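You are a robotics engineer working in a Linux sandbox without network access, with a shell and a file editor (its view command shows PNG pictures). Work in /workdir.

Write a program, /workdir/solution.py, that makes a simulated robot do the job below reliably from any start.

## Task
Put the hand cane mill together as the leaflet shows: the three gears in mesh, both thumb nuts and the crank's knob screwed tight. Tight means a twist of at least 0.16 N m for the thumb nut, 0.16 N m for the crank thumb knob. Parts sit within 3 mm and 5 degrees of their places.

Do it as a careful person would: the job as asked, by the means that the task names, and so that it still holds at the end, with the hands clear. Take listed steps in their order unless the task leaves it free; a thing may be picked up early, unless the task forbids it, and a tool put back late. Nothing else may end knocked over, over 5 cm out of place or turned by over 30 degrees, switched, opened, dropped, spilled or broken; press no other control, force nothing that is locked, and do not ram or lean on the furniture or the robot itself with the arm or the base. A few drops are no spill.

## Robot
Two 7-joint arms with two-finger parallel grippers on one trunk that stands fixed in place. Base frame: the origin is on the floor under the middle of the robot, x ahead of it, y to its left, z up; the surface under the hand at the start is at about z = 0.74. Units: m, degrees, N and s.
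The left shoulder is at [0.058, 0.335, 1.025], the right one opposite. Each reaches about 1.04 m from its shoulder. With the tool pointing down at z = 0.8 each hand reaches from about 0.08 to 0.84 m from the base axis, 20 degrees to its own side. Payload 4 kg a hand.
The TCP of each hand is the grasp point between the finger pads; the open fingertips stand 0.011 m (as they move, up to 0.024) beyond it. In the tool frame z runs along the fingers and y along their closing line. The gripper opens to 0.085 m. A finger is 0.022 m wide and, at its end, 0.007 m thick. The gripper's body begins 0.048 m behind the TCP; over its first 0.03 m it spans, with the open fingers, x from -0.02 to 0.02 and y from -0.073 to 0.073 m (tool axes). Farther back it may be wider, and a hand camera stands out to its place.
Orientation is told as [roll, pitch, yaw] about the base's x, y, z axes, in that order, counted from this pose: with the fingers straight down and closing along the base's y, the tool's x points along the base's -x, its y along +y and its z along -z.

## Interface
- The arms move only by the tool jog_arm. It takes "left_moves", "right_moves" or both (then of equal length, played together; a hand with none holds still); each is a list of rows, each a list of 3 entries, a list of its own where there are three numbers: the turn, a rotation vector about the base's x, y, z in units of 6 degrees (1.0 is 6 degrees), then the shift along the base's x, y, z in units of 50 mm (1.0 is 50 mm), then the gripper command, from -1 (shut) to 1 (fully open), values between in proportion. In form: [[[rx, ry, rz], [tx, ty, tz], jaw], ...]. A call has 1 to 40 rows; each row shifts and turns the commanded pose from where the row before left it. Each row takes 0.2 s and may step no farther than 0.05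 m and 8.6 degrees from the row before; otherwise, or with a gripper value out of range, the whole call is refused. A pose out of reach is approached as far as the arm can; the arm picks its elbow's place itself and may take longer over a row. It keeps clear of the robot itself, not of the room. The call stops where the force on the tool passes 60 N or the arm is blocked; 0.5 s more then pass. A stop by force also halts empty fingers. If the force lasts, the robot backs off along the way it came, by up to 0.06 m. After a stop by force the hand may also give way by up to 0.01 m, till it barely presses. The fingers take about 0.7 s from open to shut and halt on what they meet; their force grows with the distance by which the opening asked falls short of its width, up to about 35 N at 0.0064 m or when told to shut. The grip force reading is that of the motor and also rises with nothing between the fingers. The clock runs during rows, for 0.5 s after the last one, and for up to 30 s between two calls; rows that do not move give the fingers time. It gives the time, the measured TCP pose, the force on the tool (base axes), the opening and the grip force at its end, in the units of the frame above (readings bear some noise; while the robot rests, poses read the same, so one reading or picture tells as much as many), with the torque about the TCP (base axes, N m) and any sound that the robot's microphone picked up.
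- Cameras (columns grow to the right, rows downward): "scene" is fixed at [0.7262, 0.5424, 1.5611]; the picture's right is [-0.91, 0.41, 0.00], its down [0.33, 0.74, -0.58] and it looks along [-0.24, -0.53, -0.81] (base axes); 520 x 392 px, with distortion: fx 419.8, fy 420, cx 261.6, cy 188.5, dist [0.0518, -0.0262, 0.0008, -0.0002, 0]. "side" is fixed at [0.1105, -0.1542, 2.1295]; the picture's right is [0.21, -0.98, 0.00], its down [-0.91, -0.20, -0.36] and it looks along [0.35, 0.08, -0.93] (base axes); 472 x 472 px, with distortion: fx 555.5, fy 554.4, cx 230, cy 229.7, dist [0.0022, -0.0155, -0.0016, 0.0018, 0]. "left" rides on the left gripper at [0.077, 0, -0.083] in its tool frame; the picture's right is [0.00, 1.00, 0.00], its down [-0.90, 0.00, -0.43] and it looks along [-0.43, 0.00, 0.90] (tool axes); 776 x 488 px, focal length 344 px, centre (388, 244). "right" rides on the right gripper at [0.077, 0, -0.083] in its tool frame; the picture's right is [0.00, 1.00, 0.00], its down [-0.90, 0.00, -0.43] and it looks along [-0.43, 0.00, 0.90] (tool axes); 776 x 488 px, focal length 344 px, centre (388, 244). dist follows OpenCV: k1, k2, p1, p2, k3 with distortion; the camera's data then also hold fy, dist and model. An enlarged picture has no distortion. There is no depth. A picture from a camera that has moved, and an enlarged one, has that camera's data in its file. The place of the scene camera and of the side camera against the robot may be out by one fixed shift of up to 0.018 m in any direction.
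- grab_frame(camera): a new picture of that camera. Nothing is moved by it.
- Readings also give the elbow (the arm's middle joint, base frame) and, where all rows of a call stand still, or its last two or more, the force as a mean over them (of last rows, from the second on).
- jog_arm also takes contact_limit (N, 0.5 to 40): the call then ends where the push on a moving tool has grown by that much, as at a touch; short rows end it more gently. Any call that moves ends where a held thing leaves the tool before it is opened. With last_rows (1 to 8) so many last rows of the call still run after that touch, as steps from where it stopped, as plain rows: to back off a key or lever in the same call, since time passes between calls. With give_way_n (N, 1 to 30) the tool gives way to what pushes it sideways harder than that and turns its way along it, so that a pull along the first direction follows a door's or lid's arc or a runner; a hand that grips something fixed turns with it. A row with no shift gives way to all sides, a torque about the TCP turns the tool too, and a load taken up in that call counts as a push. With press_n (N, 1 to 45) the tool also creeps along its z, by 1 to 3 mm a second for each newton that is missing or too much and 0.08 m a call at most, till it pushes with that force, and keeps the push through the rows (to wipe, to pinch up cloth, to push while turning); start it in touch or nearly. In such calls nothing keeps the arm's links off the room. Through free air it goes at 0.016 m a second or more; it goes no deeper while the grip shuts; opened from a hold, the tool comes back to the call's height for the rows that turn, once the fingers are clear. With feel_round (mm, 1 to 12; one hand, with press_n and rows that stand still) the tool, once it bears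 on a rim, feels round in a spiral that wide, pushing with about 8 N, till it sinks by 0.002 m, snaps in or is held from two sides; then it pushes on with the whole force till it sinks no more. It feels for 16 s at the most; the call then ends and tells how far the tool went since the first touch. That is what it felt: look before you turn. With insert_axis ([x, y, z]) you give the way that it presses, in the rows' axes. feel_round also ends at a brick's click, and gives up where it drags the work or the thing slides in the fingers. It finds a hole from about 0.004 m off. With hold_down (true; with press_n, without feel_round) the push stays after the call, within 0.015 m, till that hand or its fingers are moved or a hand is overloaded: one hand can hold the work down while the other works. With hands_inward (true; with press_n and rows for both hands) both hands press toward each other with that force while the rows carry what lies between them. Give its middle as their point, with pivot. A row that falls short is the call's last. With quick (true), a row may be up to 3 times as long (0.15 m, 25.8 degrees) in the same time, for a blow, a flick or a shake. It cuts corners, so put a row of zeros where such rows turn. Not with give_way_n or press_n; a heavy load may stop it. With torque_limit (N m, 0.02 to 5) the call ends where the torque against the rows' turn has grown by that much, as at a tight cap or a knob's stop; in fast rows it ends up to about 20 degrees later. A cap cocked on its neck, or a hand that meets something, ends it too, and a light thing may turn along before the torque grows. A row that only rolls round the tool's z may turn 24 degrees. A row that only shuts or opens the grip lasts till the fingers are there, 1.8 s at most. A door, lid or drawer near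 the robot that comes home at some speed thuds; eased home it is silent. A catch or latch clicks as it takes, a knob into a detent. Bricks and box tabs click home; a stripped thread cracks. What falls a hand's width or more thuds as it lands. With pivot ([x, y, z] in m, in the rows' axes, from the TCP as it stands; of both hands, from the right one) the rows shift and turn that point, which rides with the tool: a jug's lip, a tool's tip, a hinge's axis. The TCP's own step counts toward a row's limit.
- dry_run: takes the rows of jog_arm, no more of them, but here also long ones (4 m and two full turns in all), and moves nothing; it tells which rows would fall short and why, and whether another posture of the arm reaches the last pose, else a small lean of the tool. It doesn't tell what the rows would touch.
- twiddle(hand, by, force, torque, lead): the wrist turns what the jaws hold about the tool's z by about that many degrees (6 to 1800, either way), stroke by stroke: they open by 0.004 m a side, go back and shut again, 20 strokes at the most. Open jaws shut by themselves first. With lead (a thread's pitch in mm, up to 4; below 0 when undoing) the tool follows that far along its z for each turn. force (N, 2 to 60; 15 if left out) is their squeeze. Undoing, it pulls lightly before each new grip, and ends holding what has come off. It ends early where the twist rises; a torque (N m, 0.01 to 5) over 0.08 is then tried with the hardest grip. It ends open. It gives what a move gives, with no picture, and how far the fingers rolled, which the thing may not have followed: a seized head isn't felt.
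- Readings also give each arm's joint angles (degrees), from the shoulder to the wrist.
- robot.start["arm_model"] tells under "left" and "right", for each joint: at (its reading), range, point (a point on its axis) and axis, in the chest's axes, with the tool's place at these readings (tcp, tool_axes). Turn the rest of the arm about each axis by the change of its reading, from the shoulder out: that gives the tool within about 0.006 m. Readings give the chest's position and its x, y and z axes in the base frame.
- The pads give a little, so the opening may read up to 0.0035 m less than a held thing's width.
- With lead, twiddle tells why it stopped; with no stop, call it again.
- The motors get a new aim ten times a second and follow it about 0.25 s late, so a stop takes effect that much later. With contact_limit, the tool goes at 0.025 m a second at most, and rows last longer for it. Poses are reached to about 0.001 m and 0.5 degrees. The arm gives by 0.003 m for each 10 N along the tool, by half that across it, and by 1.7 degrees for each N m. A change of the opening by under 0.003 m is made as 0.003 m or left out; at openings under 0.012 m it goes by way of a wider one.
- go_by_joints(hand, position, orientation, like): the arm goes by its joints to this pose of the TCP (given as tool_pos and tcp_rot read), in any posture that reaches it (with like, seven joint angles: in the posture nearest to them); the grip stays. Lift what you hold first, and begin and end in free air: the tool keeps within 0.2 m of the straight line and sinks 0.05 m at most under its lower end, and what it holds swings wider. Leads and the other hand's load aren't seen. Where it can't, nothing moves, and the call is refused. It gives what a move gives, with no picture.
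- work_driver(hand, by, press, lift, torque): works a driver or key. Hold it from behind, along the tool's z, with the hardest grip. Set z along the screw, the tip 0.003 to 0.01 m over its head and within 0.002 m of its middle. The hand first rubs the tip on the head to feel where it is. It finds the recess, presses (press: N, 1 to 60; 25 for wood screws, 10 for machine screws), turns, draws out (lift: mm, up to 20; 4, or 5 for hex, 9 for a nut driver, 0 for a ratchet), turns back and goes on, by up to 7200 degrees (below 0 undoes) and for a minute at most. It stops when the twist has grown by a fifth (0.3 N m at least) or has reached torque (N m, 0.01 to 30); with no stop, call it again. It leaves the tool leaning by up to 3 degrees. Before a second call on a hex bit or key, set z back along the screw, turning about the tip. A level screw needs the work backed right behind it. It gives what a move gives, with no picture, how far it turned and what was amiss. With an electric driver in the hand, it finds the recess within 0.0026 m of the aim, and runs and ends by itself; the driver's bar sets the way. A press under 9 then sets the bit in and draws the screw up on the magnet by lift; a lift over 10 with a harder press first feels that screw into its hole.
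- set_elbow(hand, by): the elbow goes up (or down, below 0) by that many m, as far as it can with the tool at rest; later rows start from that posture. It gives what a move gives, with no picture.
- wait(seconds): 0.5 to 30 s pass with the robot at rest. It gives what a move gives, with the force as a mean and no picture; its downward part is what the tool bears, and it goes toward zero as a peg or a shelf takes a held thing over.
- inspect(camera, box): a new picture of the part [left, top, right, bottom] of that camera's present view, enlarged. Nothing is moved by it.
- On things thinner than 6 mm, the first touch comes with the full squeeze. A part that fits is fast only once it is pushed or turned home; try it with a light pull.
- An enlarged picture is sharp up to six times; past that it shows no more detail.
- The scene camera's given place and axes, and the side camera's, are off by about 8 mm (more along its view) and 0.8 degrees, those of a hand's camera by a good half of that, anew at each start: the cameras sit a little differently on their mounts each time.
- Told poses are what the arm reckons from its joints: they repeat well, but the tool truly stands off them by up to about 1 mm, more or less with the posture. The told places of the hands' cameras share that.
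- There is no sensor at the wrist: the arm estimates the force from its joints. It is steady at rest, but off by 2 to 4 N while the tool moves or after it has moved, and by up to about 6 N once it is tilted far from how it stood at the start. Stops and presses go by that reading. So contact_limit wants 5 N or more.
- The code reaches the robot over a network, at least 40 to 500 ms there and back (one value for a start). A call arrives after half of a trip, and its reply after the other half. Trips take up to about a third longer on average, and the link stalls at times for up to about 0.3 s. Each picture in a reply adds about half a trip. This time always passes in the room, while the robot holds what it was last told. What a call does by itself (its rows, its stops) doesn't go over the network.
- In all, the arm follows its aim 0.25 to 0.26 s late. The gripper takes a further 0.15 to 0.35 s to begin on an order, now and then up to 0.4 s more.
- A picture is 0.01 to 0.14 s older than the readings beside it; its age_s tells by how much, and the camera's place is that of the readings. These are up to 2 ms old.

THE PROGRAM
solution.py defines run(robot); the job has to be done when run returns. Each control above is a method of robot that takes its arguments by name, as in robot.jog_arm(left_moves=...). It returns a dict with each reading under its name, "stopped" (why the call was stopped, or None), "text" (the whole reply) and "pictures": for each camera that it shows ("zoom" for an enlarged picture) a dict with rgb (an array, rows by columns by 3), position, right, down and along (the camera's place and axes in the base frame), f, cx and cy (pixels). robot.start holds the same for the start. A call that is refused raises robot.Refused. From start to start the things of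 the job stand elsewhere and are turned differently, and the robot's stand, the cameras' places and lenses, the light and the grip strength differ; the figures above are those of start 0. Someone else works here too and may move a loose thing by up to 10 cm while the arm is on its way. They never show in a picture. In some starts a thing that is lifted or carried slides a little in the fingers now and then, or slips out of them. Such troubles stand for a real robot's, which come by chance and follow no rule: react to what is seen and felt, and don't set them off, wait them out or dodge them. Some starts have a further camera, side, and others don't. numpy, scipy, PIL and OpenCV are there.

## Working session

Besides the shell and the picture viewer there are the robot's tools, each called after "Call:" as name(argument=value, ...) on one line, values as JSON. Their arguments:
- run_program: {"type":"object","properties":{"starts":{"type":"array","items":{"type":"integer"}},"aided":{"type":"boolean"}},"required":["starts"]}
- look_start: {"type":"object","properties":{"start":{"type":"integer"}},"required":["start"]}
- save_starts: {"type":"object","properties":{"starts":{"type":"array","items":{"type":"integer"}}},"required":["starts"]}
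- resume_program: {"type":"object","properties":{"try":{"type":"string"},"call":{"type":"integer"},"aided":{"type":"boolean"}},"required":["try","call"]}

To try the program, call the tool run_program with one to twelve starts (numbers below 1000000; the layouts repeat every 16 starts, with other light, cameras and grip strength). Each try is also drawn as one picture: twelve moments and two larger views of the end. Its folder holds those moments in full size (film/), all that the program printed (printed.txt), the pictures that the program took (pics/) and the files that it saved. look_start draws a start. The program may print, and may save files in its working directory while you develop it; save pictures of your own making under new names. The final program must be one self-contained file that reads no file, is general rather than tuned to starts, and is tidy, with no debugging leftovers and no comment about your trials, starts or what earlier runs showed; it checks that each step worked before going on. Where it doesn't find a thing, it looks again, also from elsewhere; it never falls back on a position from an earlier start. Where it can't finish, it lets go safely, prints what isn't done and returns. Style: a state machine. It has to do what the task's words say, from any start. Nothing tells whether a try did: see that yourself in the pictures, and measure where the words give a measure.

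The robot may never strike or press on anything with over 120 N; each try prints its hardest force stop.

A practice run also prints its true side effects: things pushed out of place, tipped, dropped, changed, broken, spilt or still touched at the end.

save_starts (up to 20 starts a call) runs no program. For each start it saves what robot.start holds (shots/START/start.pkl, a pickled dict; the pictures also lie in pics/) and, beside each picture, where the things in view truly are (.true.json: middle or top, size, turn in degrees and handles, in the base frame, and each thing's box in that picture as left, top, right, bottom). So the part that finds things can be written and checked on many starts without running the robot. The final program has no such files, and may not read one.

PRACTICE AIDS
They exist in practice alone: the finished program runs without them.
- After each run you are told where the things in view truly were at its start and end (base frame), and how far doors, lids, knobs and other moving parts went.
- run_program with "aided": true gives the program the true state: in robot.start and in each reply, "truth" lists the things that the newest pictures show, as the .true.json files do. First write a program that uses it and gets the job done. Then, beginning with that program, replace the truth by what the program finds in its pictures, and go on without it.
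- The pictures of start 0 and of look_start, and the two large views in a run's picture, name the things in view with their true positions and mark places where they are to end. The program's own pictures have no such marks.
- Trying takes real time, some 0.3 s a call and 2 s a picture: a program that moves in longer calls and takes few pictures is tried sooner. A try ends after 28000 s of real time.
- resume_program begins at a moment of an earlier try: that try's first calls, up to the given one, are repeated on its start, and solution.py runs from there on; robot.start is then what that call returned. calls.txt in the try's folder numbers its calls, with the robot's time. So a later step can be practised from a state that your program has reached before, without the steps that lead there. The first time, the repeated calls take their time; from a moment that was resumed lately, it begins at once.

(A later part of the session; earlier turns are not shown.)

```bash
cd /workdir && ls -la . src dev && wc -l src/*
```

```text
.:
total 144
drwxr-xr-x  8 agent agent  4096 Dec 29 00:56 .
drwxr-xr-x 22 root  root   4096 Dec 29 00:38 ..
drwxr-xr-x  2 agent agent  4096 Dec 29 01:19 dev
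drwxr-xr-x  2 agent agent  4096 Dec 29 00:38 pics
drwxr-xr-x 21 agent agent  4096 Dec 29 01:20 runs
drwxr-xr-x 20 agent agent  4096 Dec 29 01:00 shots
-rw-r--r--  1 agent agent 78842 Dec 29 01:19 solution.py
drwxr-xr-x  2 agent agent  4096 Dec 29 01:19 src
drwxr-xr-x  3 agent agent  4096 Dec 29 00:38 start0
-rw-r--r--  1 agent agent 23300 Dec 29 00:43 truth_all.txt

dev:
total 124
drwxr-xr-x 2 agent agent 4096 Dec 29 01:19 .
drwxr-xr-x 8 agent agent 4096 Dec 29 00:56 ..
-rw-r--r-- 1 agent agent  774 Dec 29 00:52 base.py
-rw-r--r-- 1 agent agent  520 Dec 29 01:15 build.py
-rw-r--r-- 1 agent agent 5053 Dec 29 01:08 cal005.pkl
-rw-r--r-- 1 agent agent 1412 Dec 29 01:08 cal005.py
-rw-r--r-- 1 agent agent 3378 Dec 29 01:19 devlib.py
-rw-r--r-- 1 agent agent  721 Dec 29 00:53 m_base.py
-rw-r--r-- 1 agent agent 3921 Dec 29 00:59 m_parts.py
-rw-r--r-- 1 agent agent 4524 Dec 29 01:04 measure.py
-rw-r--r-- 1 agent agent  728 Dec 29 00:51 mont.py
-rw-r--r-- 1 agent agent  643 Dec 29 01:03 mounts.pkl
-rw-r--r-- 1 agent agent  643 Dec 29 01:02 mounts_old.pkl
-rw-r--r-- 1 agent agent  794 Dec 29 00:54 t1.py
-rw-r--r-- 1 agent agent  700 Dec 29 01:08 t10.py
-rw-r--r-- 1 agent agent  995 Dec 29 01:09 t11.py
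-rw-r--r-- 1 agent agent 1255 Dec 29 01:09 t12.py
-rw-r--r-- 1 agent agent  730 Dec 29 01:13 t13.py
-rw-r--r-- 1 agent agent 1491 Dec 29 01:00 t2.py
-rw-r--r-- 1 agent agent 1446 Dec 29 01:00 t3.py
-rw-r--r-- 1 agent agent 1266 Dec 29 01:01 t4.py
-rw-r--r-- 1 agent agent  971 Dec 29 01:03 t5.py
-rw-r--r-- 1 agent agent  821 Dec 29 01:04 t6.py
-rw-r--r-- 1 agent agent  348 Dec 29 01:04 t7.py
-rw-r--r-- 1 agent agent  986 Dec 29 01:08 t8.py
-rw-r--r-- 1 agent agent  895 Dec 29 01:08 t9.py
-rw-r--r-- 1 agent agent 2290 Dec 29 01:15 x1.py
-rw-r--r-- 1 agent agent   86 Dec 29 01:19 x2.py
-rw-r--r-- 1 agent agent 1553 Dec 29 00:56 xlib.py

src:
total 112
drwxr-xr-x 2 agent agent  4096 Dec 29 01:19 .
drwxr-xr-x 8 agent agent  4096 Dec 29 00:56 ..
-rw-r--r-- 1 agent agent   249 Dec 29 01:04 00_header.py
-rw-r--r-- 1 agent agent 10461 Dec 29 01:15 10_geometry.py
-rw-r--r-- 1 agent agent  4813 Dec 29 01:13 20_shapes.py
-rw-r--r-- 1 agent agent  2025 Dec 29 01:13 22_gripper.py
-rw-r--r-- 1 agent agent  5200 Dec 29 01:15 24_kinds.py
-rw-r--r-- 1 agent agent  8224 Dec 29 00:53 30_vision.py
-rw-r--r-- 1 agent agent  6902 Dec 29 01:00 32_search.py
-rw-r--r-- 1 agent agent  2044 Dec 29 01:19 34_calibration.py
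-rw-r--r-- 1 agent agent  2331 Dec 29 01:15 40_scene.py
-rw-r--r-- 1 agent agent  8047 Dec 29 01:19 42_arm.py
-rw-r--r-- 1 agent agent 11492 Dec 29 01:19 44_planning.py
-rw-r--r-- 1 agent agent   781 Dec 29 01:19 46_looking.py
-rw-r--r-- 1 agent agent  4630 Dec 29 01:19 50_survey.py
-rw-r--r-- 1 agent agent  8177 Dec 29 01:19 60_job.py
   13 src/00_header.py
  293 src/10_geometry.py
  168 src/20_shapes.py
   51 src/22_gripper.py
   96 src/24_kinds.py
  185 src/30_vision.py
  137 src/32_search.py
   43 src/34_calibration.py
   67 src/40_scene.py
  173 src/42_arm.py
  252 src/44_planning.py
   17 src/46_looking.py
   99 src/50_survey.py
  171 src/60_job.py
 1765 total
```

```bash
cd /workdir && cat src/00_header.py src/10_geometry.py src/20_shapes.py
```

```text
"""Assembles the hand cane mill in the order of its leaflet."""

import collections
import enum
import functools
import itertools

import cv2
import numpy as np
from scipy.optimize import least_squares
from scipy.spatial.transform import Rotation


# ---------------------------------------------------------------- geometry

MM = 0.001
UP = np.array([0.0, 0.0, 1.0])


def unit(v):
    v = np.asarray(v, float)
    return v / np.maximum(np.linalg.norm(v, axis=-1, keepdims=True), 1e-12)


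def turn(axis, degrees):
    return Rotation.from_rotvec(unit(axis) * np.radians(degrees)).as_matrix()


def turn_z(degrees):
    return turn(UP, degrees)


def rotvec(R):
    """A rotation as a vector whose length is its angle in degrees."""
    return Rotation.from_matrix(R).as_rotvec(degrees=True)


def dot(a, b):
    return (a * b).sum(-1)


def angle_between(a, b):
    return np.degrees(np.arccos(np.clip(dot(unit(a), unit(b)), -1, 1)))


def shortest_turn(a, b):
    """The smallest rotation that takes direction a to direction b."""
    axis = np.cross(a, b)
    if np.linalg.norm(axis) < 1e-9:
        axis = np.cross(a, [1, 0.3, 0.1])
    return turn(axis, angle_between(a, b))


def wrap(angle, period=360.0):
    return (angle + period / 2) % period - period / 2


class Pose:
    """A rigid transform, or a stack of them: axes as the columns of R, origin at p."""

    def __init__(self, p=(0, 0, 0), R=None):
        self.p = np.array(p, float)
        self.R = np.eye(3) if R is None else np.array(R, float)

    @staticmethod
    def stack(poses):
        return Pose([pose.p for pose in poses], [pose.R for pose in poses])

    def __getitem__(self, index):
        return Pose(self.p[index], self.R[index])

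    def __matmul__(self, other):
        return Pose((self.R @ other.p[..., None])[..., 0] + self.p, self.R @ other.R)

    def __call__(self, points):
        return np.asarray(points) @ self.R.T + self.p

    def local(self, points):
        return (np.asarray(points) - self.p) @ self.R

    def inverse(self):
        R = np.swapaxes(self.R, -1, -2)
        return Pose(-(R @ self.p[..., None])[..., 0], R)

    def shifted(self, by):
        return Pose(self.p + by, self.R)

    def raised(self, by):
        return self.shifted(UP * by)

    def backed(self, by):
        """Drawn back along its own z."""
        return self.shifted(-self.axis * by)

    def turned(self, R, about):
        return Pose(R @ (self.p - about) + about, R @ self.R)

    def spun(self, degrees):
        """Turned about its own z."""
        return Pose(self.p, self.R @ turn_z(degrees))

    def gap(self, other):
        """Distance in m and angle in degrees to another pose."""
        return np.linalg.norm(other.p - self.p), np.linalg.norm(rotvec(other.R @ self.R.T))

    @property
    def axis(self):
        return self.R[..., 2]

    @property
    def yaw(self):
        return np.degrees(np.arctan2(self.R[1, 0], self.R[0, 0]))

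    @property
    def tilt(self):
        return angle_between(self.axis, UP)


def at_mm(x=0.0, y=0.0, z=0.0, yaw=0.0):
    return Pose(np.array([x, y, z]) * MM, turn_z(yaw))


def slab_span(origin, ray, low, high):
    ray = np.where(np.abs(ray) < 1e-9, 1e-9, ray)
    a, b = (low - origin) / ray, (high - origin) / ray
    return np.minimum(a, b), np.maximum(a, b)


class Rod:
    """A cylinder along z (sizes in mm)."""

    def __init__(self, radius, z0, z1, at=(0, 0)):
        self.r, self.z0, self.z1, self.at = radius * MM, z0 * MM, z1 * MM, np.array(at) * MM

    def distance(self, P):
        radial = np.hypot(P[..., 0] - self.at[0], P[..., 1] - self.at[1]) - self.r
        axial = np.maximum(self.z0 - P[..., 2], P[..., 2] - self.z1)
        outside = np.hypot(np.maximum(radial, 0), np.maximum(axial, 0))
        return outside + np.minimum(np.maximum(radial, axial), 0)

    def span(self, P, rays):
        """Where rays from P enter and leave."""
        o, d = P[:, :2] - self.at, rays[:, :2]
        a, b = np.maximum((d * d).sum(1), 1e-12), (o * d).sum(1)
        root = np.sqrt(np.maximum(b * b - a * ((o * o).sum(1) - self.r ** 2), 0))
        t0, t1 = slab_span(P[:, 2], rays[:, 2], self.z0, self.z1)
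        return np.maximum(t0, (-b - root) / a), np.minimum(t1, (-b + root) / a)

    def skin(self, step):
        a = np.linspace(0, 2 * np.pi, max(8, int(2 * np.pi * self.r / step)), endpoint=False)
        rim = self.at + self.r * np.column_stack([np.cos(a), np.sin(a)])
        heights = np.linspace(self.z0, self.z1, 2 + int((self.z1 - self.z0) / step))
        return np.vstack([np.column_stack([rim, np.full(len(rim), z)]) for z in heights])


class Block:
    """A box given by its ranges in a frame of its own (sizes in mm)."""

    def __init__(self, x, y, z, frame=None):
        self.low, self.high = np.sort(np.array([x, y, z]) * MM).T
        self.frame = frame or Pose()

    def distance(self, P):
        Q = self.frame.local(P)
        q = np.maximum(self.low - Q, Q - self.high)
        return np.linalg.norm(np.maximum(q, 0), axis=-1) + np.minimum(q.max(-1), 0)

    def span(self, P, rays):
        t0, t1 = slab_span(self.frame.local(P), rays @ self.frame.R, self.low, self.high)
        return t0.max(1), t1.min(1)

    def skin(self, step):
        ticks = [np.linspace(a, b, 2 + int((b - a) / step)) for a, b in zip(self.low, self.high)]
        grid = np.stack(np.meshgrid(*ticks), -1).reshape(-1, 3)
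        return self.frame(grid[((grid == self.low) | (grid == self.high)).any(1)])


class Shape:
    """A rigid thing: solids that hide and collide, and the edges that a camera sees of it."""

    def __init__(self, spacing=1.5):
        self.spacing = spacing
        self.solids, self.voids, self.walls = [], [], []
        self.points, self.tangents = np.zeros((0, 3)), np.zeros((0, 3))

    def count(self, length):
        return max(2, int(round(length / self.spacing)))

    def add_edge(self, points, tangents):
        self.points = np.vstack([self.points, points * MM])
        self.tangents = np.vstack([self.tangents, np.broadcast_to(tangents, points.shape)])

    def line(self, a, b):
        a, b = np.array(a, float), np.array(b, float)
        n = self.count(np.linalg.norm(b - a))
        self.add_edge(a + np.outer((np.arange(n) + 0.5) / n, b - a), unit(b - a))

    def loop(self, corners):
        for a, b in zip(corners, np.roll(corners, -1, axis=0)):
            self.line(a, b)

    def ring(self, radius, z, at=(0, 0), sparse=1):
        n = max(12, self.count(2 * np.pi * radius / sparse))
        a = np.linspace(0, 2 * np.pi, n, endpoint=False)
        c, s = np.cos(a), np.sin(a)
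        self.add_edge(np.column_stack([at[0] + radius * c, at[1] + radius * s, np.full(n, z)]),
                      np.column_stack([-s, c, np.zeros(n)]))

    def wall(self, radius, z0, z1, at=(0, 0)):
        """A round wall, which shows as two lines that depend on the viewpoint."""
        n = self.count(z1 - z0)
        heights = z0 + (z1 - z0) * (np.arange(n) + 0.5) / n
        self.walls.append((np.array(at) * MM, radius * MM, heights * MM))

    def rod(self, radius, z0, z1, at=(0, 0), rings=(0, 1)):
        self.solids.append(Rod(radius, z0, z1, at))
        self.wall(radius, z0, z1, at)
        for end in rings:
            self.ring(radius, (z0, z1)[end], at)

    def bore(self, radius, z0, z1, at=(0, 0), rings=(0, 1)):
        self.voids.append(Rod(radius, z0 - 0.05, z1 + 0.05, at))
        for end in rings:
            self.ring(radius, (z0, z1)[end], at)

    def rectangle(self, x, y, z, frame=None):
        corners = np.array([[x[0], y[0], z], [x[1], y[0], z], [x[1], y[1], z], [x[0], y[1], z]])
        corners = (frame or Pose())(corners * MM) / MM
        self.loop(corners)
        return corners

    def block(self, x, y, z, frame=None):
        self.solids.append(Block(x, y, z, frame))
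        for a, b in zip(self.rectangle(x, y, z[0], frame), self.rectangle(x, y, z[1], frame)):
            self.line(a, b)

    def edges(self, eye):
        """Edge points and their directions as seen from eye, hidden ones included."""
        points, tangents = [self.points], [self.tangents]
        for at, radius, heights in self.walls:
            d = eye[:2] - at
            if np.hypot(*d) < 1.2 * radius:
                continue
            for side in (-1, 1):
                a = np.arctan2(d[1], d[0]) + side * np.arccos(radius / np.hypot(*d))
                xy = at + radius * np.array([np.cos(a), np.sin(a)])
                points.append(np.column_stack([np.tile(xy, (len(heights), 1)), heights]))
                tangents.append(np.tile(UP, (len(heights), 1)))
        return np.vstack(points), np.vstack(tangents)

    def hides(self, P, eye, graze=0.5 * MM):
        """Which of the points P this shape hides from eye."""
        rays, reach = unit(eye - P), np.linalg.norm(eye - P, axis=1)
        gaps = [void.span(P, rays) for void in self.voids]
        hidden = np.zeros(len(P), bool)
        for solid in self.solids:
            t0, t1 = solid.span(P, rays)
            t0, t1 = np.maximum(t0, 0), np.minimum(t1, reach)
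            if not (t1 - t0 > graze).any():
                continue
            for a, b in gaps:
                t0 = np.where((a <= t0 + 0.1 * MM) & (b > a), np.maximum(t0, b), t0)
                t1 = np.where((b >= t1 - 0.1 * MM) & (b > a), np.minimum(t1, a), t1)
            hidden |= t1 - t0 > graze
        return hidden

    def distance(self, P):
        return np.min([solid.distance(P) for solid in self.solids], axis=0)

    def skin(self):
        return np.vstack([solid.skin(5 * MM) for solid in self.solids])

    def hull(self):
        return np.vstack([solid.skin(60 * MM) for solid in self.solids])

    def middle(self):
        return (self.hull.min(0) + self.hull.max(0)) / 2

    def radius(self):
        return np.linalg.norm(self.hull - self.middle, axis=1).max()


class Assembly(Shape):
    """Shapes that stand fixed to one another, seen as one."""

    def __init__(self, members):
        super().__init__()
        self.members = members

    def edges(self, eye):
        found = [(pose, *shape.edges(pose.local(eye))) for shape, pose in self.members]
        return (np.vstack([pose(points) for pose, points, _ in found]),
                np.vstack([tangents @ pose.R.T for pose, _, tangents in found]))

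    def hides(self, P, eye):
        return np.any([shape.hides(pose.local(P), pose.local(eye)) for shape, pose in self.members], 0)

    def hull(self):
        return np.vstack([pose(shape.hull) for shape, pose in self.members])


# ---------------------------------------------------------------- the mill's parts (sizes in mm)

HOLES = ((-18, -31), (-18, 31), (18, 0))
STUDS = ((0, -82), (0, 82))
SLOT = at_mm(31, 50, 0, -40.9)


def base_shape():
    s = Shape(1.5)
    s.solids += [Block((-68, 68), (-104, 104), (-22, 0)), Block((-90, -68), (-12, 12), (-22, 0)),
                 Block((-19.6, 19.6), (-6.45, 6.45), (0, 10), SLOT)]
    s.spacing = 3
    s.rectangle((-68.2, 68.2), (-104.1, 104.1), 0.4)
    s.spacing = 1.2
    for at in HOLES:
        s.ring(10.3, 0, at)
    for at in STUDS:
        s.rod(4, 0, 97, at, rings=())
        s.ring(3, 98, at)
    s.rectangle((-19.6, 19.6), (-6.45, 6.45), 10, SLOT)
    s.rectangle((-16.35, 16.35), (-3.28, 3.28), 10, SLOT)
    return s


def guide_shape():
    s = Shape(1.0)
    s.block((-16, 16), (-3, 3), (0, 62))
    s.voids.append(Block((-10.5, 10.5), (-3.1, 3.1), (21.3, 46.3)))
    for y in (-3, 3):
        for x in (-10.5, 10.5):
            s.line((x, y, 25), (x, y, 42.5))
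        for z in (21.3, 46.3):
            s.line((-6.5, y, z), (6.5, y, z))
    return s


def bush_shape():
    s = Shape(1.0)
    s.rod(14, 11.5, 19.5)
    s.rod(10, 1, 11.5, rings=(0,))
    s.solids.append(Rod(9, 0, 1))
    s.bore(7.37, 0, 18.5)
    s.bore(8.36, 18.5, 19.5, rings=(1,))
    return s


def roller_shape(square_top, tip_top=None):
    s = Shape(1.2)
    s.rod(7, 2, 16, rings=(0,))
    s.ring(5.6, 0)
    s.solids += [Rod(5.6, 0, 2), Rod(20.8, 16, 76)]
    for z in (16, 76):
        s.ring(21, z)
    s.spacing = 3
    for z in range(19, 76, 6):
        s.ring(22, z, sparse=1.5)
    s.wall(21.5, 16, 76)
    s.spacing = 1.2
    s.rod(7, 76, 90)
    s.block((-4.9, 4.9), (-4.9, 4.9), (90, square_top - 2))
    s.solids.append(Block((-3.4, 3.4), (-3.4, 3.4), (square_top - 2, square_top)))
    s.rectangle((-3.4, 3.4), (-3.4, 3.4), square_top)
    if tip_top:
        s.rod(2.9, square_top, tip_top, rings=())
    return s


def sleeve_shape():
    s = Shape(1.0)
    s.rod(9, 0, 70)
    s.bore(4.55, 0, 70)
    return s


def bridge_shape():
    s = Shape(2.0)
    s.block((-29, 29), (-98, 98), (0, 10))
    s.spacing = 1.2
    for at in HOLES:
        s.bore(7.7, 0, 10, at)
    for at in STUDS:
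        s.bore(4.7, 0, 10, at)
    return s


def thumb_shape(radius, collar_radius, collar_top, top, bore):
    s = Shape(1.0)
    s.rod(radius, collar_top, top)
    s.rod(collar_radius, 0, collar_top, rings=(0,))
    s.bore(bore, 0, top)
    return s


def gear_shape():
    s = Shape(1.0)
    s.rod(11, 10, 22)
    s.solids.append(Rod(19, 0, 10))
    s.voids.append(Block((-5.3, 5.3), (-5.3, 5.3), (-0.05, 22.05)))
    profile = np.array([(18.8, -2.7), (23.7, -2.27), (27, -0.93), (27, 0.93), (23.7, 2.27), (18.8, 2.7)])
    for yaw in range(0, 180, 30):
        s.solids.append(Block((-26.5, 26.5), (-1.6, 1.6), (0, 10), at_mm(yaw=yaw)))
    for z in (0, 10):
        tooth = np.column_stack([profile, np.full(len(profile), z)])
        s.loop(np.vstack([tooth @ turn_z(yaw).T for yaw in range(0, 360, 30)]))
    for z in (0, 22):
        s.rectangle((-5.3, 5.3), (-5.3, 5.3), z)
    return s


def crank_shape():
    s = Shape(1.2)
    s.rod(12, 0, 12)
    s.rectangle((-5.27, 5.27), (-5.27, 5.27), 12)
    s.voids.append(Block((-5.27, 5.27), (-5.27, 5.27), (-0.05, 12.05)))
    s.solids.append(Block((-8, 8), (-81, 57), (4, 10.7)))
    for x, z in itertools.product((-8, 8), (4, 10.7)):
        s.line((x, -81, z), (x, -10, z))
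        s.line((x, 10, z), (x, 43, z))
    s.rod(9, 14, 53, (0, -72.3), rings=())
    s.solids.append(Rod(7, 10, 56, (0, -72.3)))
    s.ring(7, 56, (0, -72.3))
    s.rod(15.5, 6, 21.3, (0, 57.4))
    s.solids.append(Rod(11, 21.3, 26.4, (0, 57.4)))
    s.ring(11, 26.4, (0, 57.4))
    return s


def board_shape():
    s = Shape(5.0)
    s.block((-170.3, 149.2), (-399.5, 399.5), (-30, -22))
    return s


def fixtures_shape():
    """What the work board carries beside the base: stands, pegs, a holder and rails."""
    s = Shape(1.5)
    for y in (180, 265, 350):
        s.rod(16, -22, -5.5, (90, y))
        s.bore(7.6, -22, -5.5, (90, y), rings=(1,))
    for y in (290, 350):
        s.rod(4, -22, -8, (-10, y))
    s.block((-18, -2), (180, 220), (-22, -8))
    for y in (-205, -325):
        s.block((55, 125), (y - 4, y + 4), (-22, -14))
    return s


def table_shape():
    s = Shape()
    s.solids.append(Block((-500, 600), (-1000, 1000), (-80, -30)))
    return s


def leaflet_shape():
    s = Shape(5.0)
    lean = Pose((0, 0, 4 * MM), turn((0, 1, 0), -60))
    s.rectangle((0, 297), (-210, 210), 0, lean)
    s.solids += [Block((0, 297), (-210, 210), (-4, 0), lean), Block((60, 200), (-210, 210), (0, 100))]
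    return s


BASE = base_shape()
BOARD = board_shape()
FIXTURES = fixtures_shape()
TABLE = table_shape()
LEAFLET = leaflet_shape()
```

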